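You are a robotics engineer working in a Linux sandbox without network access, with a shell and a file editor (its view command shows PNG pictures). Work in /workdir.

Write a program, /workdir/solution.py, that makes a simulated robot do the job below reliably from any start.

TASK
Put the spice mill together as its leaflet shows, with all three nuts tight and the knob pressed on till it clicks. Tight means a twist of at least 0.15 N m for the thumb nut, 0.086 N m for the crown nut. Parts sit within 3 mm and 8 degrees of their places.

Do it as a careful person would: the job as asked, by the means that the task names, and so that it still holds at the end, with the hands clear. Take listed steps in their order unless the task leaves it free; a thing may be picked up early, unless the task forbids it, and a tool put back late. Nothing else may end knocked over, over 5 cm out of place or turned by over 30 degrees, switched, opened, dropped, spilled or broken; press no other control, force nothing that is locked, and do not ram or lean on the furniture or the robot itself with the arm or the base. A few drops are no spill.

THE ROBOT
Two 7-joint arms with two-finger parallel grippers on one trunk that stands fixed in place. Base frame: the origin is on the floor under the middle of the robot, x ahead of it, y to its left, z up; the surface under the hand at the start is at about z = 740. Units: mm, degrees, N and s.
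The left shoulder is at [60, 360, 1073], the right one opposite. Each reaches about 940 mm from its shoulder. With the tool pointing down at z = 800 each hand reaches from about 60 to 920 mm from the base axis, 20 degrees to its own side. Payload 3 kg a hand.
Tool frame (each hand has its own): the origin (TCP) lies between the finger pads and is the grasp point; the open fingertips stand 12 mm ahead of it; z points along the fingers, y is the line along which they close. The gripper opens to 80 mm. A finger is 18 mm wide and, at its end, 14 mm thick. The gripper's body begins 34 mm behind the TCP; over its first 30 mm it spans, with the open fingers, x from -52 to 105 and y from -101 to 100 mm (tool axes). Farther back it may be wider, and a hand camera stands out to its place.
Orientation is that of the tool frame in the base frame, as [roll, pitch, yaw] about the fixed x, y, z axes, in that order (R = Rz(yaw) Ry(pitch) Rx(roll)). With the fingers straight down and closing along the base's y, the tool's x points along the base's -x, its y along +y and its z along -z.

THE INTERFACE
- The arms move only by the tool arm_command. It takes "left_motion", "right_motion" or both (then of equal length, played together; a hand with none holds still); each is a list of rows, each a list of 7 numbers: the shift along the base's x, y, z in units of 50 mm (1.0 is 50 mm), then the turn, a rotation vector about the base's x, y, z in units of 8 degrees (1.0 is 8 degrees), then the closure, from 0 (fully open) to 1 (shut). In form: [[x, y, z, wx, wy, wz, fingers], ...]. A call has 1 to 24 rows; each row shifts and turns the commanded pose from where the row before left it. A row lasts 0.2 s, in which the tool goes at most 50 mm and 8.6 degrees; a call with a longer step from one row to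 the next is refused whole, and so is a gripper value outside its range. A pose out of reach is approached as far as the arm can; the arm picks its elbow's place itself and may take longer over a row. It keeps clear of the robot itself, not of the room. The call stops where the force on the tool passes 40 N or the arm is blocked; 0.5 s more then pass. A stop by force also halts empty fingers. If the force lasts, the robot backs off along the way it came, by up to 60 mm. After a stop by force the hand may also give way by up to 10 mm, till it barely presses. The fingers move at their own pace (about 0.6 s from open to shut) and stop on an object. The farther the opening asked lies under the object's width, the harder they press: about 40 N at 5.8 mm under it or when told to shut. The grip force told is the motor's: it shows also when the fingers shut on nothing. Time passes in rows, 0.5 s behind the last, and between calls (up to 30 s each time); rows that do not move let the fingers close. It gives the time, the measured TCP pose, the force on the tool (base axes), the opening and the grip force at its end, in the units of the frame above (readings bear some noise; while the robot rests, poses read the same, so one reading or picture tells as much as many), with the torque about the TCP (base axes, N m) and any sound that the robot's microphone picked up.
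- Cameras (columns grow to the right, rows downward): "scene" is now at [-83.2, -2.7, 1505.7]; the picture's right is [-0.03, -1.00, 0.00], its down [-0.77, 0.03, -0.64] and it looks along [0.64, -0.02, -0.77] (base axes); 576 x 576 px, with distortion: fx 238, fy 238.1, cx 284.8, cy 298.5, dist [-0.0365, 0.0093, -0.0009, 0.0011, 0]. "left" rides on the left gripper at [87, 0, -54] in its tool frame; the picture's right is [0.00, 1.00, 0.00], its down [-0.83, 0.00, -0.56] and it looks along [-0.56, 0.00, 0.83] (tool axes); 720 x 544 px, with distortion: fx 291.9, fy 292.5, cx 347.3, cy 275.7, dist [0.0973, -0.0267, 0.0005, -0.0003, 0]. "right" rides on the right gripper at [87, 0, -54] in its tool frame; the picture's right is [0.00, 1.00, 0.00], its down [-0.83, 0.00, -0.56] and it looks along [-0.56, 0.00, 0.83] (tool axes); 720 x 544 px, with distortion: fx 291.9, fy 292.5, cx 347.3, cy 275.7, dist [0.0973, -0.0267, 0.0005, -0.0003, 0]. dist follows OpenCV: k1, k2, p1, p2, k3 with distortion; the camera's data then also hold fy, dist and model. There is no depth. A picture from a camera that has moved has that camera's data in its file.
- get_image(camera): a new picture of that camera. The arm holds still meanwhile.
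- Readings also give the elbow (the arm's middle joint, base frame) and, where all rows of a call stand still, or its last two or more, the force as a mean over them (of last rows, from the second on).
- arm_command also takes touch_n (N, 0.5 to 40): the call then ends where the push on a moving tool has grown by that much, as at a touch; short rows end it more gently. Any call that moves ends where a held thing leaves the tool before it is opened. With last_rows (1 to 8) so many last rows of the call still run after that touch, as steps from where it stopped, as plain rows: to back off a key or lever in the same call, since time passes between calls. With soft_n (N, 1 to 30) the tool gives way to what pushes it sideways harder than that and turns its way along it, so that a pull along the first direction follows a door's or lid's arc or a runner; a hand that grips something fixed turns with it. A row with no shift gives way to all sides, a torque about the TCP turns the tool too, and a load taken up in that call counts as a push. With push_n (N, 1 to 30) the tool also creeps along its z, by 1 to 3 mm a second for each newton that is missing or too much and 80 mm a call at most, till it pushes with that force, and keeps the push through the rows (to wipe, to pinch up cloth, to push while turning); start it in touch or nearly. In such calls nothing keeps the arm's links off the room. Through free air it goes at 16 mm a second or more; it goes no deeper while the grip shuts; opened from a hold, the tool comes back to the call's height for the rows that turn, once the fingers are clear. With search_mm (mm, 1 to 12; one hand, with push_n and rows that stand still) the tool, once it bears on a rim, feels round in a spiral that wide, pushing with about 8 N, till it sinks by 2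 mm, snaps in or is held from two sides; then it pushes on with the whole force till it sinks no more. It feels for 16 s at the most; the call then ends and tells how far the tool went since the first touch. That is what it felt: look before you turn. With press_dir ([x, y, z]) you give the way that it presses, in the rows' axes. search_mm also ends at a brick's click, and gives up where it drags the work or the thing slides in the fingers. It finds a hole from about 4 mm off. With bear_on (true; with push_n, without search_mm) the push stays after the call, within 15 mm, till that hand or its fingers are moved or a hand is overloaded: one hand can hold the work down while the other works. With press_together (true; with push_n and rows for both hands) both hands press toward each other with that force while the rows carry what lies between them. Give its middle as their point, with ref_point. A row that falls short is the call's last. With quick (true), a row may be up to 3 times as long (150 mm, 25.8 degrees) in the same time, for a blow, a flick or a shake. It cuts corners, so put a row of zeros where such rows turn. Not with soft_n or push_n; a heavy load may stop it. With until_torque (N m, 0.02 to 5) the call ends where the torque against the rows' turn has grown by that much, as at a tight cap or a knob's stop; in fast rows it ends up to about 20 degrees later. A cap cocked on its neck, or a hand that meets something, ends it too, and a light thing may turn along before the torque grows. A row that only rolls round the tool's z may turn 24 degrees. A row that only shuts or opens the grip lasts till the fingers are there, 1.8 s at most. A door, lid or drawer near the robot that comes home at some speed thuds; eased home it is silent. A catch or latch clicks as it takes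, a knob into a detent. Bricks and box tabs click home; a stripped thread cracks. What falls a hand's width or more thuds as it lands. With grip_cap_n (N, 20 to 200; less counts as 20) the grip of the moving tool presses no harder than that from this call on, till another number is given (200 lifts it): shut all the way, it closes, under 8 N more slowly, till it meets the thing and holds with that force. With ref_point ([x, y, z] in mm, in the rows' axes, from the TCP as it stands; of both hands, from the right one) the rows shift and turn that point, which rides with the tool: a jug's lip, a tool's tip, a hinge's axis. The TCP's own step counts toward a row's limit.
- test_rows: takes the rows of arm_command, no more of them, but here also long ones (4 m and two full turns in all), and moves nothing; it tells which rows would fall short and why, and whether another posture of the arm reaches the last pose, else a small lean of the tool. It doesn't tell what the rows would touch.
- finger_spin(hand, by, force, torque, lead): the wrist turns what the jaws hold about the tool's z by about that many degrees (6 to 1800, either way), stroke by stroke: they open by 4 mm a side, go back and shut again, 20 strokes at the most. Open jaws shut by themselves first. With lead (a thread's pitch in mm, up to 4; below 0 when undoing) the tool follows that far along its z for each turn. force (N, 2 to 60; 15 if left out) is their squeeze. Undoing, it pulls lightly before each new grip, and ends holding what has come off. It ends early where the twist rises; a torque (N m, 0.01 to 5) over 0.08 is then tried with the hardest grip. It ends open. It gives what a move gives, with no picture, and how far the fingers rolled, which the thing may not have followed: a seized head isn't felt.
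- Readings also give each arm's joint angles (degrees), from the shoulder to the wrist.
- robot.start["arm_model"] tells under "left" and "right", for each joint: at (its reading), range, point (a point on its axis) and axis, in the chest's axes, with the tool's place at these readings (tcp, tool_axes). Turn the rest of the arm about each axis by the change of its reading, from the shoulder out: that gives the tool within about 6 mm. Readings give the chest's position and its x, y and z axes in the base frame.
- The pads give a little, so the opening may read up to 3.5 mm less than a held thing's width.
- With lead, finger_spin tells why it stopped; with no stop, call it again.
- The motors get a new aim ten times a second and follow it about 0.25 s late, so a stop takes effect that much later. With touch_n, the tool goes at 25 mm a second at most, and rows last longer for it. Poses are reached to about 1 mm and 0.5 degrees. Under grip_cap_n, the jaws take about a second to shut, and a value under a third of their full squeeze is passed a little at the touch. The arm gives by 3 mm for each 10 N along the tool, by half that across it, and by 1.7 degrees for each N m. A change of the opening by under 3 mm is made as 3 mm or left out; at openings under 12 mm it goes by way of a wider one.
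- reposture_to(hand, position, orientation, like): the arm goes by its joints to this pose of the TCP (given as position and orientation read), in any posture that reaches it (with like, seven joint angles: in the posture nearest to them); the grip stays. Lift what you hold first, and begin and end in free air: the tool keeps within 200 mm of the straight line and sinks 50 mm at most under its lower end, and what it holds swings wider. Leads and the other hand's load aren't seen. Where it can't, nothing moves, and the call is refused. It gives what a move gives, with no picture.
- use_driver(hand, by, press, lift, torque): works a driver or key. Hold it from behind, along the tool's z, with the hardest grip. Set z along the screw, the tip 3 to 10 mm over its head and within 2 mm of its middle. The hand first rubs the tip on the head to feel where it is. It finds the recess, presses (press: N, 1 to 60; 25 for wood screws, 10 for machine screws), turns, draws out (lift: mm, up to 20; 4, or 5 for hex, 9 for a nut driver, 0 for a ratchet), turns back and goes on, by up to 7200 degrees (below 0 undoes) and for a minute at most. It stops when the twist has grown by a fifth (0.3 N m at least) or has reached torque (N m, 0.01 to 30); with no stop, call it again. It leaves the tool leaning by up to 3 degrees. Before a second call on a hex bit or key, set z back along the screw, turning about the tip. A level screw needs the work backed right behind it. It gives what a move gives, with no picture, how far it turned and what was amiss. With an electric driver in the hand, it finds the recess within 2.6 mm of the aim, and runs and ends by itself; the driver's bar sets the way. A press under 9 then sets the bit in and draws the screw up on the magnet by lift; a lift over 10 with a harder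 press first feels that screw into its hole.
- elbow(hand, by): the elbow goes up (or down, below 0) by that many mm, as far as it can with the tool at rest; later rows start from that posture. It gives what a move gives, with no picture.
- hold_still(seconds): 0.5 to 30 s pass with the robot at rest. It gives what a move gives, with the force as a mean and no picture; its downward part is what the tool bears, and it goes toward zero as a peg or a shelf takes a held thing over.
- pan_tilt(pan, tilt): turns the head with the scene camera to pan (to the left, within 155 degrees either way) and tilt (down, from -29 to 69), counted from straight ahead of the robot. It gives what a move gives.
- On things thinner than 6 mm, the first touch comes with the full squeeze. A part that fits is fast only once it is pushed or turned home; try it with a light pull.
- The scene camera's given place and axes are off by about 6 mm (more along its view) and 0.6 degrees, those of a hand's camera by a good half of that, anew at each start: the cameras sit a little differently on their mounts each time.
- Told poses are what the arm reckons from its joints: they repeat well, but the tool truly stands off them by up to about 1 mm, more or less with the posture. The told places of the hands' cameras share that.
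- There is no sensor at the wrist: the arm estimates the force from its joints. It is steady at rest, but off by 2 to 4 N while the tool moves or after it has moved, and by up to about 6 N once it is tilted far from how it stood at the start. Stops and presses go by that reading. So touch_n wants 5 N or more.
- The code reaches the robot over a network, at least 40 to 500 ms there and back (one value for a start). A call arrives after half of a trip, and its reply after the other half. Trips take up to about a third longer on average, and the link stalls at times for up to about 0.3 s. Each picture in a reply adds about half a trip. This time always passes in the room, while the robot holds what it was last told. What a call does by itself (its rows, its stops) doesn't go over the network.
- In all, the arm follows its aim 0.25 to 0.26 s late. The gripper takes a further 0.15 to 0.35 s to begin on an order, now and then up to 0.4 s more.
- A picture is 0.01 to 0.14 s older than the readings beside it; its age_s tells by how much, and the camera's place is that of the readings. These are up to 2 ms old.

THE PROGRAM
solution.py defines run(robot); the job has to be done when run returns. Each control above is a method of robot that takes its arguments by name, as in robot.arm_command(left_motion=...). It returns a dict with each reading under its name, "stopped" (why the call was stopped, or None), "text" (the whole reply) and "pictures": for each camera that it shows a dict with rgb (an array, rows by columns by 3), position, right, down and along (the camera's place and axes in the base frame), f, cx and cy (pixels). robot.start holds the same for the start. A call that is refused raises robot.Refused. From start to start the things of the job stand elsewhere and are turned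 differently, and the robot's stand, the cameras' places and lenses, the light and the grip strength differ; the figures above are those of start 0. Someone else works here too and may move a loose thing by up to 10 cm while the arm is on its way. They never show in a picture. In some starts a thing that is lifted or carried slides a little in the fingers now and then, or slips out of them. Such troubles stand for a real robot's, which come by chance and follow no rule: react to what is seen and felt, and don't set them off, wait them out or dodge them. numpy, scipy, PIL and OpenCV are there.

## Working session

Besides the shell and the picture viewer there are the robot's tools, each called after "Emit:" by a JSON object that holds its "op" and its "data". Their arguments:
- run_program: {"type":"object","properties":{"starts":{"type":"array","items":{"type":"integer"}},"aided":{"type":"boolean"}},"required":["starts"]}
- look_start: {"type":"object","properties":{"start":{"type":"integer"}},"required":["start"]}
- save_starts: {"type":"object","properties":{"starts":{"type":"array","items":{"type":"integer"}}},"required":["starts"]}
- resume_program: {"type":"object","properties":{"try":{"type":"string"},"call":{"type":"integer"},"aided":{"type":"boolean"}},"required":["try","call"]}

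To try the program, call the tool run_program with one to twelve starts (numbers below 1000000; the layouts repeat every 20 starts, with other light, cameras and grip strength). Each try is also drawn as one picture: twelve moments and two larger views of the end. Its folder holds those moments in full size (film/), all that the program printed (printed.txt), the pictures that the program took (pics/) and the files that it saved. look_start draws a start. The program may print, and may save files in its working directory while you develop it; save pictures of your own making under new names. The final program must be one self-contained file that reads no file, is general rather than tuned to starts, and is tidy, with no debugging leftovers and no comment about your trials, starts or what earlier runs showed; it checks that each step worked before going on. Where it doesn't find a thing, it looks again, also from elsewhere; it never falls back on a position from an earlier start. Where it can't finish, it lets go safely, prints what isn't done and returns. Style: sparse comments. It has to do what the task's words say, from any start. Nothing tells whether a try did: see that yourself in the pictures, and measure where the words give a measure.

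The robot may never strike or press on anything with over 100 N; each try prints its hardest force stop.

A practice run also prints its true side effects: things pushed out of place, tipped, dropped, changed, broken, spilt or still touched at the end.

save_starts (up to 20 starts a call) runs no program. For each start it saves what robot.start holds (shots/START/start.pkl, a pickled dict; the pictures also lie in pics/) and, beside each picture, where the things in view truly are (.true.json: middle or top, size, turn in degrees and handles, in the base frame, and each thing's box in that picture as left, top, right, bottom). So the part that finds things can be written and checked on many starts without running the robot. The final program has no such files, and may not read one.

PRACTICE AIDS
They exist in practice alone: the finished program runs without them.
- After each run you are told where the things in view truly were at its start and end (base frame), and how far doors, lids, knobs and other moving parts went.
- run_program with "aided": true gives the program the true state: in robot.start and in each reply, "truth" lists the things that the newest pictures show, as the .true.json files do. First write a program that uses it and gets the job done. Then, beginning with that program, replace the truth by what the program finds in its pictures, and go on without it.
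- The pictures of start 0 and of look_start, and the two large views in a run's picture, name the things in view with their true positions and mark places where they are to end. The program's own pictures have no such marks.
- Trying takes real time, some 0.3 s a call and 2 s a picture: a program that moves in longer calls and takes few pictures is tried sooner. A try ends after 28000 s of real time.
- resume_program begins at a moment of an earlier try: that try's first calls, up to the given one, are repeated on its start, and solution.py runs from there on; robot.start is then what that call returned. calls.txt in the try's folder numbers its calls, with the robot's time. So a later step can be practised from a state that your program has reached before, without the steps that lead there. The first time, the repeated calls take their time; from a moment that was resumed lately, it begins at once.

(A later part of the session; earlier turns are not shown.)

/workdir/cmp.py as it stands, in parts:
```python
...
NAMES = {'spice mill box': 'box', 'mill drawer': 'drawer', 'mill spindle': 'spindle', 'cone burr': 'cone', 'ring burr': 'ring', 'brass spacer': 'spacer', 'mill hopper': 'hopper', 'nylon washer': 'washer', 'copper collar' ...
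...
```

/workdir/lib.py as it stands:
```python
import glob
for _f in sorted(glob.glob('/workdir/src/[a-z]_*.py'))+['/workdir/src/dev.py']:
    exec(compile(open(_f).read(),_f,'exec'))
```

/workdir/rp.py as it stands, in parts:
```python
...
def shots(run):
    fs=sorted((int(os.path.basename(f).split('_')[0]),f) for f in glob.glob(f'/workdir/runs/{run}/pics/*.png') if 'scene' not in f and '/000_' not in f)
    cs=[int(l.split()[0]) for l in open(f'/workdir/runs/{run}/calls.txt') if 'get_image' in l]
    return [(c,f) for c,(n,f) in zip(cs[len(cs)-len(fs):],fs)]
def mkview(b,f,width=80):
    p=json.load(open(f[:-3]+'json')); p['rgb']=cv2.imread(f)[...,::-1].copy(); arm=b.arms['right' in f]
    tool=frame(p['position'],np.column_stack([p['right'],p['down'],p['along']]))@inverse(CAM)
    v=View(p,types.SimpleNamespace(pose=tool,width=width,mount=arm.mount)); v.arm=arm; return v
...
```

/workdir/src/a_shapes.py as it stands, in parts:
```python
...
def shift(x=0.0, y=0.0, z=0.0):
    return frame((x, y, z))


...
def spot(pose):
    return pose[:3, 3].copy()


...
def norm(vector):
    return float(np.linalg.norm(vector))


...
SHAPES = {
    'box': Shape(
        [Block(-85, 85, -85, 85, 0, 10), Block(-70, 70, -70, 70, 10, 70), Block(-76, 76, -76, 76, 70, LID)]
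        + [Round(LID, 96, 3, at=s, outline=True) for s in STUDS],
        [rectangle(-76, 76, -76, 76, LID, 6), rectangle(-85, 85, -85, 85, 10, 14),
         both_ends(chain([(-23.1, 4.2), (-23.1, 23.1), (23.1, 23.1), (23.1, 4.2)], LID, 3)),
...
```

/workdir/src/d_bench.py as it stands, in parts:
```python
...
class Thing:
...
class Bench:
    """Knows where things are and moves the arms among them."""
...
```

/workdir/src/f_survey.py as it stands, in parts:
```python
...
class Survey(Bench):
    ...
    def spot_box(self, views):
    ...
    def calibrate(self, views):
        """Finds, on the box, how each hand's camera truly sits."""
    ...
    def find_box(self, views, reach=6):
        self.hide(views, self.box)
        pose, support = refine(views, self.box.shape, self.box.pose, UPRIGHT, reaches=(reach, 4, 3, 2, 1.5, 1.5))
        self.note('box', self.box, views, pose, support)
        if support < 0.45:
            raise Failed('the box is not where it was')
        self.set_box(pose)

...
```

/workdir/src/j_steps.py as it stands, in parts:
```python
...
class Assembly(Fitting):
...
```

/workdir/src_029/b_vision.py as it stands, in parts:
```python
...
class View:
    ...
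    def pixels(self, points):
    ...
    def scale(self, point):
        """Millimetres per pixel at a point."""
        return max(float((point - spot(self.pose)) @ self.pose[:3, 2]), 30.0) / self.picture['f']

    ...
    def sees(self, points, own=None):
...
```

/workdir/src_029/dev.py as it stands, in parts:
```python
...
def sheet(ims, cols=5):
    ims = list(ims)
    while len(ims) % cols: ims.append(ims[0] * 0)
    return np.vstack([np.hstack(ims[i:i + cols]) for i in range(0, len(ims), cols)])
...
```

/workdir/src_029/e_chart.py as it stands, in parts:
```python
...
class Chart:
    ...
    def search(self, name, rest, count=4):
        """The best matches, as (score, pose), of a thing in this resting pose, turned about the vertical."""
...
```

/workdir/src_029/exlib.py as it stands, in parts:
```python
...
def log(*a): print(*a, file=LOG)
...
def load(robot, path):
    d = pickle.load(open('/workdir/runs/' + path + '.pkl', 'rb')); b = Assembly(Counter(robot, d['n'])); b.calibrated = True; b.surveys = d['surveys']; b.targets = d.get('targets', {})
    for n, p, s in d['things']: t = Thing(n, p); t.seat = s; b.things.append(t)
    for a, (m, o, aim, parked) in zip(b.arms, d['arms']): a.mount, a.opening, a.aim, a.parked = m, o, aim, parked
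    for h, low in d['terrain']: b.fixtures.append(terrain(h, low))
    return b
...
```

```bash
cd /workdir; cat src/j_steps.py; cat src/dev.py src/exlib.py src/o1.py
```

```text
# ---------------------------------------------------------------- fitting parts

class Fitting(Placing):
    def seatings(self, arm, hold, thing, seat, opening, ways=None):
        """The turns of a seat in the box at which the hand can hold the thing there, best first.
        ways are the directions in the box that the hand may face, each with the arc that it has to roll through."""
        found = []
        yaws = np.arange(0, 360, thing.name != 'spindle' and thing.shape.period or 15)
        if ways:
            yaws = [way - facing(seat @ inverse(hold)) for way, _ in ways]
        for yaw, arc in zip(yaws, [arc for _, arc in ways] if ways else itertools.repeat(0)):
            turned = seat @ turn(z=yaw)
            tool = self.box.pose @ turned @ inverse(hold)
            if lean_of(tool) < 70 and arm.reaches(tool, roll=arc) and self.clearance(arm, tool, opening, self.mill + [thing]) > 8:
                room = self.clearance(arm, tool, opening, [thing])
                if room > 0.2:
                    strain = arm.strain(tool) if lean_of(tool) > 20 else abs(arm.wrist_angle(tool)) / 30
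                    found.append((min(room, 10) - strain, turned))
        return [turned for _, turned in sorted(found, key=lambda pair: -pair[0])]

    def look_at_mill(self, arm, tool, twice=True):
        """Measures the box, and checks what the hand holds, from over a tool pose."""
        top = self.CRUISE + 15 - self.lowest(arm, tool)
        views = self.looks(arm, tool, (top, top + 25), twice and (top, top + 25))
        self.find_box(views, 10)
        if arm.load and self.has_slid(arm, views[-1]):
            self.slides[arm.load.name] += 1
            if self.slides[arm.load.name] < 3:
                raise Failed('the %s has slid in the fingers' % arm.load.name)
        return views

    def look_down(self, arm):
        return self.look_at_mill(arm, tool_at(spot(self.box.pose), bearing(spot(self.box.pose) - arm.shoulder)))

    def bring(self, thing, seat, ways=None, drop=0.0, later=()):
        """Fetches the thing and holds it high by its seat, in a grasp that serves for the later seats too.
        Returns the arm, the seat as turned, and the views."""
        self.targets[thing.name], release = seat, raised(seat, drop)
        arm = self.fetch(thing, lambda g: all(self.seatings(g.arm, g.hold, thing, s, g.span + 10, ways) for s in (release, *later)))
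        release = self.seatings(arm, arm.grasp.hold, thing, release, arm.grasp.span + 10, ways)[0]
        tool = self.box.pose @ release @ inverse(arm.hold)
        if norm(seat[:2, 3]) < 1 and seat[2, 3] > 100:
            beside = [tool @ shift(y=y) for y in (-70, 70)]
            tool = min(beside, key=lambda pose: norm(spot(pose) - arm.shoulder))
        return arm, raised(release, -drop), self.look_at_mill(arm, tool, drop > 0)

    def leave(self, arm, seat):
        thing = arm.load
        self.let_go(arm)
        thing.seat, thing.pose = seat, self.box.pose @ seat
        self.rise(arm)
        return thing

    def height_off(self, views, thing):
        """How far over its seat the thing shows; infinite where it doesn't show there."""
        self.hide(views, thing)
        pose, support = refine(views, thing.shape, thing.pose, (0.4, 0.4, 5, 0.01, 0.01, 3), reaches=(5, 3, 2, 1.5))
        self.note('seated', thing, views, pose, support)
        return pose[2, 3] - thing.pose[2, 3] if support > 0.4 else np.inf

    def confirm(self, arm, thing):
        """Looks, if need be from more sides, whether the thing sits at its seat."""
        if abs(self.height_off([arm.view()], thing)) > 2:
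            views = self.look_down(arm)
            if abs(self.height_off(views, thing)) > 2.5:
                self.forget(thing)
                raise Failed('the %s does not sit at its place' % thing.name)

    def stack(self, name, height, entry, drop=0.0, yaw=0.0):
        """Puts a part on the mill's axis; with drop it slides the last of the way, where the hand can't follow."""
        if not self.fitted(name):
            arm, seat, _ = self.bring(self.loose(name), shift(z=height) @ turn(z=yaw), drop=drop)
            self.sink(arm, self.box.pose @ raised(seat, drop), entry - height - drop, 0.0 if drop else 1.0)
            self.confirm(arm, self.leave(arm, seat))

    def find_crank(self, views):
        """Measures where the crank points and how it hangs."""
        crank = self.fitted('crank')
        self.hide(views, crank)
        moves = [turn(z=yaw) @ turn(y=droop) for yaw in range(-15, 15) for droop in (0, 3, 6, 9)]
        seats = [shift(z=133) @ turn(z=yaw) for yaw in range(0, 360, 30)]
        scores = np.array([rate(views, crank.shape, self.box.pose @ seat, moves, 1.0) for seat in seats])
        i, j = np.unravel_index(scores.argmax(), scores.shape)
        pose = self.box.pose @ seats[i] @ moves[j]
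        pose, support = refine(views, crank.shape, pose, (0.5, 0.5, 1, 0.01, 2, 5), pose[:3, :3])
        self.note('crank', crank, views, pose, support)
        if support < 0.4:
            raise Failed('the crank does not show on the spindle')
        crank.pose, crank.seat = pose, inverse(self.box.pose) @ pose
        return yaw_of(crank.seat)

    def swing(self, arm, by, step):
        """Takes the hand round the mill's axis."""
        axis = frame(spot(arm.pose @ arm.hold if arm.load else self.box.pose))
        shares = np.linspace(0, 1, int(abs(by) / step) + 2)[1:]
        if not arm.play([axis @ turn(z=by * s) @ inverse(axis) @ arm.aim for s in shares]):
            raise Failed('the crank does not turn')

    def wind(self, arm, nut, thread, way):
        """Runs a nut down in strokes until the twist is felt. way is where the hand faces at mid-stroke."""
        height = nut.seat[2, 3]

        def tool(yaw):
            return self.box.pose @ tool_at([*nut.seat[:2, 3], height + thread.tips + 12], way + yaw)

        top = self.CRUISE - self.lowest(arm, tool(0))
        if apart(arm.aim, tool(0)) > 5:
            self.travel(arm, raised(tool(0), top), alone=False)
        arm.grip(thread.opening)
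        arm.move(raised(tool(0), arm.aim[2, 3] - tool(0)[2, 3]))
        if not arm.ease(tool(0), 10):
            raise Failed('the hand met something at the %s' % nut.name)
        arm.settle(tool(0))
        yaw, cap, free = 0.0, 20, []
        for _ in range(60):
            arm.regrip(thread.opening, nut.seat[2, 3] - height, thread.arc - yaw, cap)
            nut.seat[2, 3] = height
            if not thread.opening - 11 < arm.width < thread.opening - 4:
                self.forget(nut)
                raise Undone('the %s is not between the fingers' % nut.name)
            yaw, felt, widths = thread.arc, [], [arm.width]
            if len(free) < 8 or height > thread.tight + 0.8 * thread.pitch:
                free.append(arm.torque[2])
                step = 2 * thread.arc
            else:
                step = 20
            while yaw > -thread.arc:
                step = min(step, yaw + thread.arc)
                if not arm.play(arm.rolls(arm.aim, -step)):
                    raise Failed('the hand was stopped at the %s' % nut.name)
                yaw -= step
                height = max(height - thread.pitch * step / 360, thread.tight)
                felt.append(arm.torque[2] - np.median(free))
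                widths.append(arm.width)
                if len(felt) >= 8 and np.mean(felt[-8:]) > thread.twist + 0.06:
                    self.trace(arm, 'tight %s' % np.round(felt, 2))
                    arm.grip(thread.opening + 3, grip_cap_n=200)
                    nut.seat[2, 3] = thread.tight
                    nut.pose = self.box.pose @ nut.seat
                    return
                step = 1.5 if np.mean(felt[-2:]) > thread.twist else 4 if cap > 20 or max(felt[-2:]) > 0.1 else 20
            self.trace(arm, 'stroke %.1f cap %d %s %s' % (height, cap, np.round(felt, 2), np.round(widths, 1)))
            if len(felt) == 1:
                free.append(arm.torque[2])
            elif max(widths - np.minimum.accumulate(widths)) > 0.7 or len(felt) > 12 and np.median(felt) > 0.09:
                cap = 200
        raise Failed('the %s does not get tight' % nut.name)


# ---------------------------------------------------------------- the leaflet's steps

# heights of the nut's foot when set on and when tight, its pitch, the twist asked for,
# and the hand's stroke: half arc, opening, fingertips over the nut's foot
Thread = collections.namedtuple('Thread', 'loose tight pitch twist arc opening tips')
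THUMB = Thread(88.0, 81.3, 1.0, 0.15, 50, 30.5, 7.0)
CROWN = Thread(145.7, 141.3, 0.8, 0.086, 45, 29.5, 3.0)
DRAWER_SEAT = shift(0, -70, 10)

# the drawer's way in, by its right rear corner: place in the box, yaw and dip. The corner comes down on the base plate
# and enters first, then the side finds the slot's wall and the rest swings in
DRAWER_WAY = [shift(x, y, 10 + z) @ turn(z=yaw) @ turn(x=-dip) @ shift(-29, -100) for x, y, z, yaw, dip in (
    (26, -83, 3.5, 8, 3), (26, -74, 3.5, 8, 3), (26, -74, -1, 8, 3), (26, -66, -1, 8, 3), (30.5, -66, -1, 8, 3),
    (31, -66, -1, 0, 3), (29.5, -50, -1, 0, 2), (29, -18, -0.3, 0, 0))]


class Assembly(Fitting):
    def insert_drawer(self):
        self.place_box()
        drawer = self.loose('drawer')
        arm = self.fetch(drawer, lambda g: all(self.seatings(g.arm, g.hold, drawer, DRAWER_WAY[k], 72) for k in (0, -1)),
                         [Thing('corridor', self.box.pose, CORRIDOR)])
        self.look_at_mill(arm, self.box.pose @ DRAWER_WAY[0] @ inverse(arm.hold))
        tools = [self.box.pose @ pose @ inverse(arm.hold) for pose in DRAWER_WAY]
        arm.move(raised(tools[0], 25), step=20)
        if not arm.ease(tools[0], 10):
            raise Failed('the drawer met something before the box')
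        arm.settle(tools[0])
        if not self.slips_in(arm, tools[1:-1]) or not arm.ease(tools[-1], 14):
            arm.move(tools[-2], tools[0], step=8)
            raise Failed('the drawer does not go in')
        self.leave(arm, DRAWER_WAY[-1])

    def slips_in(self, arm, poses):
        """Whether the hand gets through the poses without shoving the box, which gives way unfelt; the other hand watches it."""
        watcher = arm.other
        self.travel(watcher, tool_at(spot(self.box.pose) + [-10, 130 * watcher.sign, 190], -75 * watcher.sign), OPEN, alone=False)
        self.find_box([watcher.view()])
        before = self.box.pose
        went = all(arm.ease(pose, 14) for pose in poses)
        after, support = refine(self.hide([watcher.view()], self.box), self.box.shape, before, UPRIGHT, reaches=(20, 12, 7, 4, 2, 1.5))
        self.trace(arm, 'drawer started %s %.1f %.2f' % (went, apart(before, after), support))
        self.park(watcher)
        if support > 0.45:
            self.set_box(after)
        arm.check_grip()
        return went and support > 0.45 and apart(before, after) < 5

    def close_drawer(self):
        drawer = self.fitted('drawer')
        for _ in range(4):
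            pusher = tool_at([0, -106.5, 36], 90)
            arm = min(self.arms, key=lambda arm: arm.strain(self.box.pose @ pusher) + arm.parked)
            self.look_at_mill(arm, self.box.pose @ shift(y=-30) @ pusher)
            out = self.drawer_out([arm.view()], drawer)
            if out < 1.5:
                return
            start = self.box.pose @ shift(y=-out - 10) @ pusher
            self.travel(arm, raised(start, 30), 0)
            if not arm.ease(start, 10):
                raise Failed('the hand met something before the drawer')
            arm.ease(self.box.pose @ shift(y=1.5) @ pusher, 15)
            arm.move(self.box.pose @ shift(y=-15) @ pusher, step=15)
            self.rise(arm)
        raise Failed('the drawer does not shut')

    def drawer_out(self, views, drawer):
        """Measures how far the drawer stands out."""
        self.hide(views, drawer)
        outs = np.arange(-2, 100, 1.0)
        knob = self.box.pose @ DRAWER_SEAT @ shift(0, -8, 20) @ turn(x=90)
        scores = [rate(views, SHAPES['drawer knob'], knob @ shift(z=out), [np.eye(4)], 0.6)[0] for out in outs]
        drawer.seat = shift(y=-outs[np.argmax(scores)]) @ DRAWER_SEAT
        drawer.pose = self.box.pose @ drawer.seat
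        self.note('out', Thing('drawer knob', knob), views, knob @ shift(z=outs[np.argmax(scores)]), max(scores))
        return outs[np.argmax(scores)]

    def set_thumb_nut(self, stud):
        if any(t.name == 'thumb nut' and norm(t.seat[:2, 3] - stud) < 1 for t in self.mill[1:]):
            return
        nuts = [t for t in self.named('thumb nut') if t.seat is None] or [self.loose('thumb nut')]
        nut = max(nuts, key=lambda t: t.pose[1, 3] * np.sign(apply(self.box.pose, (*stud, 0))[1] - self.box.pose[1, 3]))
        arm, seat, _ = self.bring(nut, shift(*stud, THUMB.loose), [(bearing(stud) + 180, THUMB.arc)])
        self.sink(arm, self.box.pose @ seat, 96 - THUMB.loose)
        arm.grip(THUMB.opening)
        arm.load, nut.seat, nut.pose = None, seat, self.box.pose @ seat

    def tighten_thumb_nut(self, stud):
        nut = min((t for t in self.mill if t.name == 'thumb nut'), key=lambda t: norm(t.seat[:2, 3] - stud))
        way = bearing(stud) + 180
        tool = self.box.pose @ tool_at([*stud, 100], way)
        arm = min((arm for arm in self.arms if arm.reaches(tool, 0, THUMB.arc)), key=lambda arm: apart(arm.aim, tool), default=None)
        if not arm:
            raise Failed('the thumb nut is out of reach')
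        self.park(arm.other)
        self.wind(arm, nut, THUMB, way)
        self.rise(arm)
        views = self.look_at_mill(arm, tool)
        if abs(self.height_off(views, nut)) > 2.5:
            raise Failed('the thumb nut is not down on the hopper')

    def fit_crank(self):
        arm = min(self.arms, key=lambda arm: arm.parked)
        if not self.fitted('crank'):
            yaw, ahead = self.find_square(self.look_down(arm)), shift(z=133.5)
            arm, seat, _ = self.bring(self.loose('crank'), ahead @ turn(z=yaw), later=[ahead])
            self.sink(arm, self.box.pose @ seat, TIP - 133.5, 0.5)
            self.swing(arm, -yaw_of(inverse(self.box.pose) @ arm.pose @ arm.hold), 4)
            self.leave(arm, shift(z=133))
        views = self.look_down(arm)
        try:
            self.find_crank(views)
        except Failed:
            self.forget(self.fitted('crank'))
            raise

    def find_square(self, views):
        """Measures how the spindle's square is turned in the box."""
        spindle = self.fitted('spindle')
        self.hide(views, spindle)
        pose, _ = sweep(views, SHAPES['square'], spindle.pose, 1.5, 0.5, range(-45, 45, 3))
        pose, support = refine(views, SHAPES['square'], pose, (1, 1, 0.5, 0.01, 0.01, 5), reaches=(2, 1.5, 1.5))
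        self.note('square', Thing('square', spindle.pose), views, pose, support)
        if support < 0.4:
            raise Failed("the spindle's square does not show")
        return wrap(yaw_of(pose) - yaw_of(self.box.pose), 90)

    def tighten_crown_nut(self):
        """One hand forks the crank's end, so that the spindle can't turn along."""
        arm, helper = self.arms
        nut = self.fitted('crown nut')
        yaw = self.find_crank(self.look_down(arm))
        if abs(yaw) > 25:
            yaw = self.point_crank()
        fork = self.box.pose @ turn(z=yaw) @ tool_at([78, 0, 136], 180, 65)
        self.travel(helper, fork @ shift(z=-45), 50)
        if not helper.ease(fork, 10):
            raise Failed('the hand met something at the crank')
        helper.settle(fork)
        helper.grip(20.5)
        self.swing(helper, -yaw, 3)
        self.wind(arm, nut, CROWN, 0)
        self.rise(arm)
        helper.grip(40)
        helper.move(helper.aim @ shift(z=-45), step=15)
        views = self.look_down(arm)
        self.find_crank(views)
        if abs(self.height_off(views, nut)) > 2.5:
            raise Failed('the crown nut is not down on the crank')

    def press_knob(self):
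        knob, crank = self.loose('knob'), self.fitted('crank')
        pin = shift(CRANK_THROW, 0, 8)
        arm, seat, views = self.bring(knob, frame(spot(crank.seat @ pin)), [(0, 0), (180, 0)])
        self.find_crank(views)
        seat[:3, 3] = spot(crank.seat @ pin)
        arm.clicked = False
        self.sink(arm, self.box.pose @ seat, 13, 0.0, 5.0)
        for force in (12, 18, 24, 30, 30, 30):
            if not arm.clicked:
                arm.play([arm.aim] * 6, push_n=force)
                self.trace(arm, 'push %.1f' % self.left_to_go(arm, self.box.pose @ seat))
        if not arm.clicked:
            raise Failed('the knob does not click')
        arm.play([arm.aim] * 4, push_n=2)
        self.leave(arm, seat)

    def point_crank(self):
        """Nudges the crank, between nearly shut fingers, to where the leaflet has it. Returns what is left."""
        crank, knobs = self.fitted('crank'), [t for t in self.mill if t.name == 'knob']
        cage, height = (27.5, 172) if knobs else (19.5, 144)
        arm = self.arms[1]
        for trial in range(6):
            yaw = self.find_crank(self.look_at_mill(arm, self.box.pose @ turn(z=yaw_of(crank.seat)) @ tool_at([50, 0, height], 180)))
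            for knob in knobs:
                knob.seat = crank.seat @ shift(CRANK_THROW, 0, 8)
                knob.pose = self.box.pose @ knob.seat
            if abs(yaw) < 1 + trial / 4:
                return yaw
            tool = self.box.pose @ turn(z=yaw) @ tool_at([CRANK_THROW if knobs else 50, 0, height], 180)
            self.travel(arm, raised(tool, 30), cage + 14)
            if not arm.ease(tool, 8):
                raise Failed('the hand met something at the crank')
            arm.settle(tool)
            arm.grip(cage)
            self.swing(arm, -yaw, 1.5)
            arm.settle(self.box.pose @ turn(z=-yaw) @ inverse(self.box.pose) @ tool)
            arm.grip(cage + 12)
            self.rise(arm)
        raise Failed('the crank does not stay where it should point')

    def recover(self):
        """Frees the hands after a step that went wrong; what one still holds goes back where it was."""
        for arm in self.arms:
            if arm.load and arm.grip(0) < arm.grasp.span / 2:
                self.forget(arm.load)
                arm.load = None
            if not arm.load and arm.opening < 28:
                arm.grip(max(arm.width + 8, arm.opening), grip_cap_n=200)
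            if not arm.load and lean_of(arm.aim) > 50:
                arm.move(arm.aim @ shift(z=-45), step=15)
            self.rise(arm)
        for arm in self.arms:
            if arm.load:
                self.put_down(arm, arm.origin, arm.origin)

    def steps(self):
        yield 'the drawer', self.insert_drawer
        yield 'shutting the drawer', self.close_drawer
        yield 'the spindle', lambda: self.stack('spindle', 48, BUSH)
        yield 'the cone burr', lambda: self.stack('cone', 66.5, TIP, 40.5)
        yield 'the ring burr', lambda: self.stack('ring', 70, TIP, 29)
        yield 'the spacer', lambda: self.stack('spacer', 86.5, TIP, 13)
        yield 'the hopper', lambda: self.stack('hopper', LID, TIP - 30, yaw=-45)
        for order, stud in zip(('first', 'second'), STUDS):
            yield 'the %s thumb nut' % order, functools.partial(self.set_thumb_nut, stud)
            yield 'tightening the %s thumb nut' % order, functools.partial(self.tighten_thumb_nut, stud)
        yield 'the washer', lambda: self.stack('washer', 120, TIP)
        yield 'the collar', lambda: self.stack('collar', 125, TIP)
        yield 'the crank', self.fit_crank
        yield 'the crown nut', lambda: self.stack('crown nut', CROWN.loose, TIP)
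        yield 'tightening the crown nut', self.tighten_crown_nut
        yield 'the knob', self.press_knob
        yield 'pointing the crank', self.point_crank

    def work(self, index=0, unsure=True):
        steps, failures = list(self.steps()), collections.Counter()
        while index < len(steps) and failures[index] < 6:
            try:
                if unsure:
                    self.recover()
                    self.survey()
                    unsure = False
                steps[index][1]()
                self.note_step(index, steps[index][0])
                index += 1
            except (Failed, self.robot.Refused) as trouble:
                print('Trouble with %s: %s.' % (steps[index][0], trouble))
                self.note_trouble()
                failures[index] += 1
                index -= isinstance(trouble, Undone)
                unsure = True
        try:
            self.recover()
            for arm in self.arms:
                self.park(arm)
        except (Failed, self.robot.Refused) as trouble:
            print('The hands are not back at rest: %s.' % trouble)
        undone = ', '.join(name for name, _ in steps[index:])
        print('Not done: %s.' % undone if undone else 'The spice mill is put together.')


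def run(robot):
    Assembly(robot).work()


# ---------------- dev tail
import pickle, time, os
np.set_printoptions(precision=2, suppress=True, linewidth=200)
NAMES = {'spice mill box': 'box', 'mill drawer': 'drawer', 'mill spindle': 'spindle', 'cone burr': 'cone', 'ring burr': 'ring', 'brass spacer': 'spacer', 'mill hopper': 'hopper', 'nylon washer': 'washer', 'copper collar': 'collar', 'mill crank': 'crank', 'thumb nut': 'thumb nut', 'crown nut': 'crown nut', 'crank knob': 'knob', 'spindle block': 'block'}
def true_pose(t):
    n = NAMES[t['name']]; x, y, z = t['centre']; a = t['yaw']
    if n == 'drawer': return standing(x, y, a) @ shift(0, -35.5, 0)
    if n == 'crank': return standing(x, y, a) @ shift(-36, 0, 0)
    if n == 'hopper': return standing(x, y, a - 45)
    if n == 'spindle': return standing(x, y, a, 6)
    if n == 'knob' and t['tilt'] > 45: return standing(x, y, a, 13) @ turn(y=-90) @ shift(z=-17)
    return standing(x, y, a)
def truths(things):
    return [(NAMES[t['name']], true_pose(t)) for t in things if t['name'] in NAMES]
def overlay(view, shape, pose, size=300, text=''):
    e = view.edges(shape, pose); allp = view.pixels(apply(pose, shape.skin))
    uv = view.pixels(apply(pose, e[:, :3])) if len(e) else np.zeros((0, 2))
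    mid = (allp.min(0) + allp.max(0)) / 2; half = min(max((allp.max(0) - allp.min(0)).max() / 2 + 14, 30), 330); s = size / 2 / half
    M = np.array([[-s, 0, size / 2 + s * mid[0]], [0, -s, size / 2 + s * mid[1]]])
    a = cv2.warpAffine(np.ascontiguousarray(view.picture['rgb'][..., ::-1]), M, (size, size), flags=cv2.INTER_CUBIC)
    a = np.clip((a / 255.) ** .8 * 255, 0, 255).astype(np.uint8)
    for u in uv @ M[:, :2].T + M[:, 2]: cv2.circle(a, (int(round(u[0])), int(round(u[1]))), 1, (255, 255, 0), -1)
    cv2.putText(a, text, (3, 14), 0, .45, (0, 255, 255), 1)
    return a
def sheet(ims, cols=5):
    ims = list(ims)
    while len(ims) % cols: ims.append(ims[0] * 0)
    return np.vstack([np.hstack(ims[i:i + cols]) for i in range(0, len(ims), cols)])
def fmt(p): return f'[{p[0,3]:.2f} {p[1,3]:.2f} {p[2,3]-TABLE:.2f} yaw {yaw_of(p):.2f} tilt {tilt_of(p):.2f}]'
def state(arm, tag=''):
    print(f'  {tag} t={arm.reading["time_s"]} {arm.side} p={spot(arm.pose)-[0,0,TABLE]} err={spot(arm.pose)-spot(arm.aim)} rot={rotation_between(arm.aim,arm.pose)} F={arm.force} T={arm.torque} w={arm.width} gf={arm.reading[arm.side+"_grip_force"]} stop={arm.stopped}', extra(arm.reading))
def extra(r):
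    return [l for l in r['text'].split('\n') if not l.startswith(('left_', 'right_', 'time_s', 'chest', 'head pan')) and 'joints allow' not in l and l != r['stopped']]
IMS = []; LOG = open('log.txt', 'w', buffering=1); TRUTH = {}
def log(*a): print(*a, file=LOG)
def show(view, shape, pose, text=''):
    IMS.append(overlay(view, shape, pose, size=220, text=f'{len(IMS)} {text}')); n = (len(IMS) - 1) // 40
    cv2.imwrite(f'sheet{n}.jpg', sheet(IMS[40 * n:], 8))
def note(self, tag, thing, views, pose, support, was=None):
    was = thing.pose if was is None else was; err = ''
    ts = [t for t in self.robot.truth if NAMES.get(t['name']) == thing.name]
    if ts:
        c = apply(pose, thing.shape.middle); t = min(ts, key=lambda t: norm(c - t['centre'])); err = f'ERR {(c - t["centre"]).round(1)} true yaw {t["yaw"]} tilt {t["tilt"]}'
    log(f'#{len(IMS)} c{self.robot.n} {tag} {thing.name} {fmt(pose)} d={spot(pose) - spot(was)} r={rotation_between(was, pose)} s={support:.2f} {err}')
    if tag != 'spotted' or support < .5: show(views[-1], thing.shape, pose, f'{tag} {thing.name} {support:.2f}')
def trace(self, arm, tag):
    log(f'  c{self.robot.n} {tag} | t={arm.reading["time_s"]} {arm.side} p={(spot(arm.pose)-[0,0,TABLE]).round(1)} F={arm.force} w={arm.width}', (arm.stopped or '')[:70], [l[:150] for l in extra(arm.reading) if not l.startswith('stops so')] or '')
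def note_step(self, index, name):
    log(f'=== done {index} {name} call {self.robot.n} t={self.arms[0].reading["time_s"]}'); save(self, f'step{index}')
def note_trouble(self):
    import traceback; log('!!! TROUBLE', ' < '.join(f'{f.name}:{f.lineno}' for f in traceback.extract_tb(sys.exc_info()[2])[::-1]), sys.exc_info()[1])
    for a in self.arms: trace(self, a, 'state')
    if hasattr(self, 'patience'):
        self.patience -= 1
        if self.patience < 0: raise SystemExit('out of patience')
import sys
Bench.note, Bench.trace, Bench.note_step, Bench.note_trouble = note, trace, note_step, note_trouble
class Counter:
    def __init__(self, robot, n=0): self.robot, self.n, self.start, self.Refused, self.truth = robot, n, robot.start, robot.Refused, []
    def __getattr__(self, k):
        f = getattr(self.robot, k)
        def g(**a):
            self.n += 1; r = f(**a)
            if k == 'get_image': self.truth = r.get('truth') or []
            elif 'heard' in r['text'] or (r['stopped'] and 'as was asked' not in r['stopped']): log(f'  c{self.n} EVENT', (r['stopped'] or '')[:160], [l[:100] for l in extra(r)])
            return r
        return g
def save(b, name):
    d = dict(n=b.robot.n, things=[(t.name, t.pose, t.seat) for t in b.things], surveys=b.surveys, terrain=[(f.shape.heights, f.shape.low) for f in b.fixtures], targets=b.targets,
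             arms=[(a.mount, a.opening, a.aim, a.parked) for a in b.arms])
    pickle.dump(d, open(name + '.pkl', 'wb'))
def load(robot, path):
    d = pickle.load(open('/workdir/runs/' + path + '.pkl', 'rb')); b = Assembly(Counter(robot, d['n'])); b.calibrated = True; b.surveys = d['surveys']; b.targets = d.get('targets', {})
    for n, p, s in d['things']: t = Thing(n, p); t.seat = s; b.things.append(t)
    for a, (m, o, aim, parked) in zip(b.arms, d['arms']): a.mount, a.opening, a.aim, a.parked = m, o, aim, parked
    for h, low in d['terrain']: b.fixtures.append(terrain(h, low))
    return b
def terrain(h, low):
    t = Terrain.__new__(Terrain); t.heights, t.low = h, low
    t.field = t.distances(); t.high = low + 4 * (np.array(t.field.shape) - 1)
    t.skin, t.radius, t.height, t.middle = np.zeros((0, 3)), np.inf, 0.0, low
    return Thing('clutter', standing(0, 0), t)
def run(robot):
    b = Assembly(Counter(robot)); b.patience = PATIENCE
    if LAST is not None: steps = list(b.steps())[:LAST]; b.steps = lambda: steps
    b.work()
PATIENCE, LAST = 4, None
PATIENCE, LAST = 9, None
```

```bash
cd /workdir; cat rp.py cmp.py lg.sh ed.py src/ex16.py; cp -r src src_037; python3 cmp.py 2>&1 | head -80
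```

```text
# replay helpers: views from a run's saved pictures
from lib import *
import json, types, sys, resource
class R:
    start=pickle.load(open('/workdir/shots/1/start.pkl','rb')); Refused=Exception
CAM=frame([87,0,-54],np.column_stack([[0,1,0],[-0.829,0,-0.559],[-0.559,0,0.829]]))
def shots(run):
    fs=sorted((int(os.path.basename(f).split('_')[0]),f) for f in glob.glob(f'/workdir/runs/{run}/pics/*.png') if 'scene' not in f and '/000_' not in f)
    cs=[int(l.split()[0]) for l in open(f'/workdir/runs/{run}/calls.txt') if 'get_image' in l]
    return [(c,f) for c,(n,f) in zip(cs[len(cs)-len(fs):],fs)]
def mkview(b,f,width=80):
    p=json.load(open(f[:-3]+'json')); p['rgb']=cv2.imread(f)[...,::-1].copy(); arm=b.arms['right' in f]
    tool=frame(p['position'],np.column_stack([p['right'],p['down'],p['along']]))@inverse(CAM)
    v=View(p,types.SimpleNamespace(pose=tool,width=width,mount=arm.mount)); v.arm=arm; return v
def mem(): return resource.getrusage(resource.RUSAGE_SELF).ru_maxrss//1024
def survey(run,first=0,b=None):
    b=b or Assembly(R); fs=[f for n,f in shots(run) if n>=first][:16]; b.log=[]
    Bench.note=lambda self,tag,thing,views,pose,support,was=None: b.log.append((thing.name,pose,support)) if tag=='spotted' else None
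    b.overview=lambda:[mkview(b,f) for f in fs[:8]]; b.box_views=lambda:[mkview(b,f) for f in fs[8:]]
    b.survey(); return b
if __name__=='__main__':
    print('base',mem()); t=time.time(); b=survey(sys.argv[1],int(sys.argv[2])); print(mem(),'MB',time.time()-t)
    for n,p,s in b.log: print(n,fmt(p),round(s,2))
import sys,re,glob,numpy as np
NAMES = {'spice mill box': 'box', 'mill drawer': 'drawer', 'mill spindle': 'spindle', 'cone burr': 'cone', 'ring burr': 'ring', 'brass spacer': 'spacer', 'mill hopper': 'hopper', 'nylon washer': 'washer', 'copper collar': 'collar', 'mill crank': 'crank', 'thumb nut': 'thumb nut', 'crown nut': 'crown nut', 'crank knob': 'knob', 'spindle block': 'block'}
for f in sorted(glob.glob('runs/037_start*/log.txt')):
    T=[];F=[]
    for l in open(f):
        m=re.match(r'TRUE (.*) \[(.*)\] (\d+) (\S+)',l)
        if m and m[1] in NAMES: T.append((NAMES[m[1]],np.array(m[2].split(','),float),int(m[3])))
        m=re.match(r'FOUND (.*) \[(.*)\] (\d+)',l)
        if m: F.append((m[1],np.array(m[2].split(),float),int(m[3])))
    out=[]
    for n,c,t in T:
        g=[x for x in F if x[0]==n and np.linalg.norm(x[1]-c)<6 and abs(x[2]-t)<15]
        if not g or t>3: out.append(f"{n} {c-[0,0,740]} t{t} {'ok' if g else 'MISS '+str([(x[1]-[0,0,740],x[2]) for x in F if x[0]==n])}")
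    print(f.split('/')[1],len(T),len(F)); [print('    ',o) for o in out]
#!/bin/bash
# lg.sh RUN PATTERN [grep options]
r=$1; p=$2; shift; shift
grep -v -E "spotted|stroke|state \|" runs/$r/log.txt | sed -E 's/ r=\[[^]]*\]//; s/tilt 0.0[01]//; s/  +/ /g; s/; the commanded pose is now the measured one//; s/\(the readings are from after the stop\)//; s/stopped in row ([0-9]+) \([a-z]+ hand\): the force on the tool changed by as much?/TOUCH/; s/ \| t=[0-9.]+//' | awk -v a=${A:-0} -v b=${B:-9999} '{if (match($0,/ c[0-9]+ /)) c=substr($0,RSTART+2,RLENGTH-3)+0; if (c>=a && c<=b) print}' | grep -E "$@" "$p" | cut -c1-${W:-165}
def edit(p, *pairs):
    p='/workdir/src/'+p; s=open(p).read()
    for a,b in pairs:
        assert s.count(a)>=1,(p,a)
        s=s.replace(a,b)
    open(p,'w').write(s)
def between(p,a,b,new):
    p='/workdir/src/'+p; s=open(p).read(); i=s.index(a); j=s.index(b,i) if b else len(s)
    open(p,'w').write(s[:i]+new+s[j:])
import random
def run(robot):
    b = Assembly(Counter(robot)); b.patience = 20; b.survey()
    rnd = random.Random(int(b.box.pose[0, 3] * 10))
    for thing in [t for t in b.things[1:] if t.name != 'block']:
        try:
            g = next((g for p in PITCHES[:2] for g in b.grasps(thing, thing.pose, p, False)), None)
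            arm = g and b.pick(thing, g)
            if not arm: continue
            goal = tool_at(spot(b.box.pose) + [-40, 0, 230], facing(arm.aim) + rnd.uniform(-40, 40))
            if not arm.reaches(goal): goal = tool_at(spot(goal), facing(arm.aim))
            corners = b.route(arm, goal); poses = [p for a, c in zip([arm.aim] + corners, corners) for p in arm.way(a, c)]
            k = min(rnd.randint(1, 6), max(len(poses) - 4, 1))
            arm.play(poses[:k]); arm.play(poses[k:k + 4], opening=arm.width + 14); at = spot(arm.pose)
            arm.load = None; b.forget(thing); b.park(arm)
            b.robot.get_image(camera='scene')
            ts = [t for t in b.robot.truth if NAMES.get(t['name']) == thing.name]
            log('DROP', thing.name, 'from', spot(thing.pose)[:2].round(), 'at', (at - [0, 0, TABLE]).round(), [(t['centre'], t['tilt']) for t in ts])
            for t in ts: b.fixtures.append(Thing('x', standing(*t['centre'][:2]), Shape([Round(0, t['centre'][2] - TABLE + 15, thing.shape.radius * 0.7)])))
        except Failed as e:
            b.note_trouble(); b.recover()
    b.fixtures = b.fixtures[:1]; b.things = b.things[:1]; b.targets = {n: shift(z=100) for n in SHAPES}
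    log('FINAL SURVEY', b.robot.n)
    views = b.overview(); b.spot_box(views); views += b.box_views(); b.find_box(views[-8:], 10); b.spot_parts(views)
    b.robot.get_image(camera='scene')
    for t in b.robot.truth: log('TRUE', t['name'], t['centre'], t['tilt'], t['yaw'])
    for t in b.things: log('FOUND', t.name, t.middle.round(), round(tilt_of(t.pose)))
037_start0 15 14
     ring [468.  99.  11.] t8 ok
     spacer [526.  90.   7.] t90 MISS [(array([ 531., -465.,   10.]), 0)]
     washer [462. 117.   2.] t0 MISS [(array([ 758., -165.,    2.]), 0)]
     collar [528.   0.   4.] t180 MISS [(array([528.,  -1.,   4.]), 0)]
     crown nut [ 753. -159.    9.] t0 MISS []
     knob [396.  31.  13.] t90 ok
037_start1 15 15
     spindle [476.  38.   6.] t93 MISS [(array([813.,  46.,   6.]), 93)]
     cone [466. 201.  14.] t100 ok
     knob [ 623. -283.   13.] t90 ok
037_start10 15 13
     drawer [572. -72.  68.] t53 MISS []
     spindle [756. 148.  20.] t110 MISS [(array([823., 144.,   6.]), 93)]
     crank [493.  46.   9.] t90 MISS []
     knob [ 628. -355.   13.] t90 ok
037_start2 15 15
     spindle [720.  96.  84.] t93 MISS [(array([920., -17.,   6.]), 93)]
     spacer [394. 187.   7.] t90 MISS [(array([ 631., -455.,   10.]), 0)]
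     crank [629. 232.   5.] t171 MISS [(array([630., 236.,  10.]), 0)]
     knob [539.   4.  12.] t77 ok
037_start4 0 13
037_start5 0 14
037_start6 15 14
     ring [508. 140.  22.] t90 MISS []
     knob [ 757. -142.   13.] t90 ok
037_start7 0 14
037_start8 15 14
     drawer [522. -67.  29.] t18 MISS [(array([522., -70.,  20.]), 0)]
     spindle [646. 183.  19.] t108 MISS [(array([815., 116.,   6.]), 93)]
     knob [478.  52.  17.] t180 MISS []
037_start9 15 15
     spindle [688. 196.   6.] t93 MISS [(array([872.,   2.,   6.]), 93)]
     knob [ 579. -174.   13.] t79 ok
```

```bash
cd /workdir; ls runs/037_start0 runs/037_start0/pics | head -40; df -h /workdir | tail -1
```

```text
runs/037_start0:
calls.txt
film
film.png
log.txt
pics
printed.txt
sheet0.jpg
sheet1.jpg
solution.py

runs/037_start0/pics:
000_left.json
000_left.png
000_right.json
000_right.png
000_scene.json
000_scene.png
003_left.json
003_left.png
006_left.json
006_left.png
008_left.json
008_left.png
010_left.json
010_left.png
015_right.json
015_right.png
018_right.json
018_right.png
020_right.json
020_right.png
022_right.json
022_right.png
025_right.json
025_right.png
027_right.json
027_right.png
030_right.json
030_right.png
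/dev/vda        252G  5.3G   76G   7% /
```

```bash
cd /workdir; cat lib.py | head -20; cat > fs.py <<'E'
from rp import *
import re
def final(run):
    txt=open(f'/workdir/runs/{run}/log.txt').read()
    first=int(re.search(r'FINAL SURVEY (\d+)',txt)[1])
    T=[(NAMES[m[1]],np.array(m[2].split(','),float),int(m[3]),float(m[4])) for m in re.finditer(r'TRUE (.*) \[(.*)\] (\d+) (\S+)',txt) if m[1] in NAMES]
    b=Assembly(R); Bench.note=lambda *a,**k:None
    fs=[f for n,f in shots(run) if n>=first][:16]
    cache=f'/tmp/mount_{run}.pkl'
    if os.path.exists(cache):
        mounts,box=pickle.load(open(cache,'rb'))
        for a,m in zip(b.arms,mounts): a.mount=m
        b.things=[Thing('box',box)]; b.calibrated=True
        views=[mkview(b,f) for f in fs]
    else:
        views=[mkview(b,f) for f in fs]
        b.spot_box(views[:8]); b.calibrate(views); b.find_box(views[-8:],10)
        pickle.dump(([a.mount for a in b.arms],b.box.pose),open(cache,'wb'))
    b.targets={n:shift(z=100) for n in SHAPES}
    return b,views,T
def crops(views,c,n=4,size=300,mm=80):
    vs=[v for v in sorted(views,key=lambda v:norm(spot(v.pose)-c)) if v.sees(c[None]).all()][:n]
    out=[]
    for v in vs:
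        mid=v.pixels(c); half=mm/v.scale(c); s=size/2/half
        M=np.array([[-s,0,size/2+s*mid[0]],[0,-s,size/2+s*mid[1]]])
        out.append(cv2.warpAffine(np.ascontiguousarray(v.picture['rgb'][...,::-1]),M,(size,size),flags=cv2.INTER_CUBIC))
    while len(out)<n: out.append(np.zeros((size,size,3),np.uint8))
    return out
E
python3 - <<'E'
from fs import *
ims=[]
for s in (1,9,2,8,10):
    b,views,T=final(f'037_start{s}')
    c=[t for t in T if t[0]=='spindle'][0]; print(s,c)
    ims+=crops(views,c[1],4,260,70)
cv2.imwrite('pics/t.png',sheet(ims,4))
E
```

```text
import glob
for _f in sorted(glob.glob('/workdir/src/[a-z]_*.py'))+['/workdir/src/dev.py']:
    exec(compile(open(_f).read(),_f,'exec'))
1 ('spindle', array([476.,  38., 746.]), 93, -19.0)
9 ('spindle', array([688., 196., 746.]), 93, -125.0)
2 ('spindle', array([720.,  96., 824.]), 93, 170.0)
8 ('spindle', array([646., 183., 759.]), 108, -147.0)
10 ('spindle', array([756., 148., 760.]), 110, 169.0)
```

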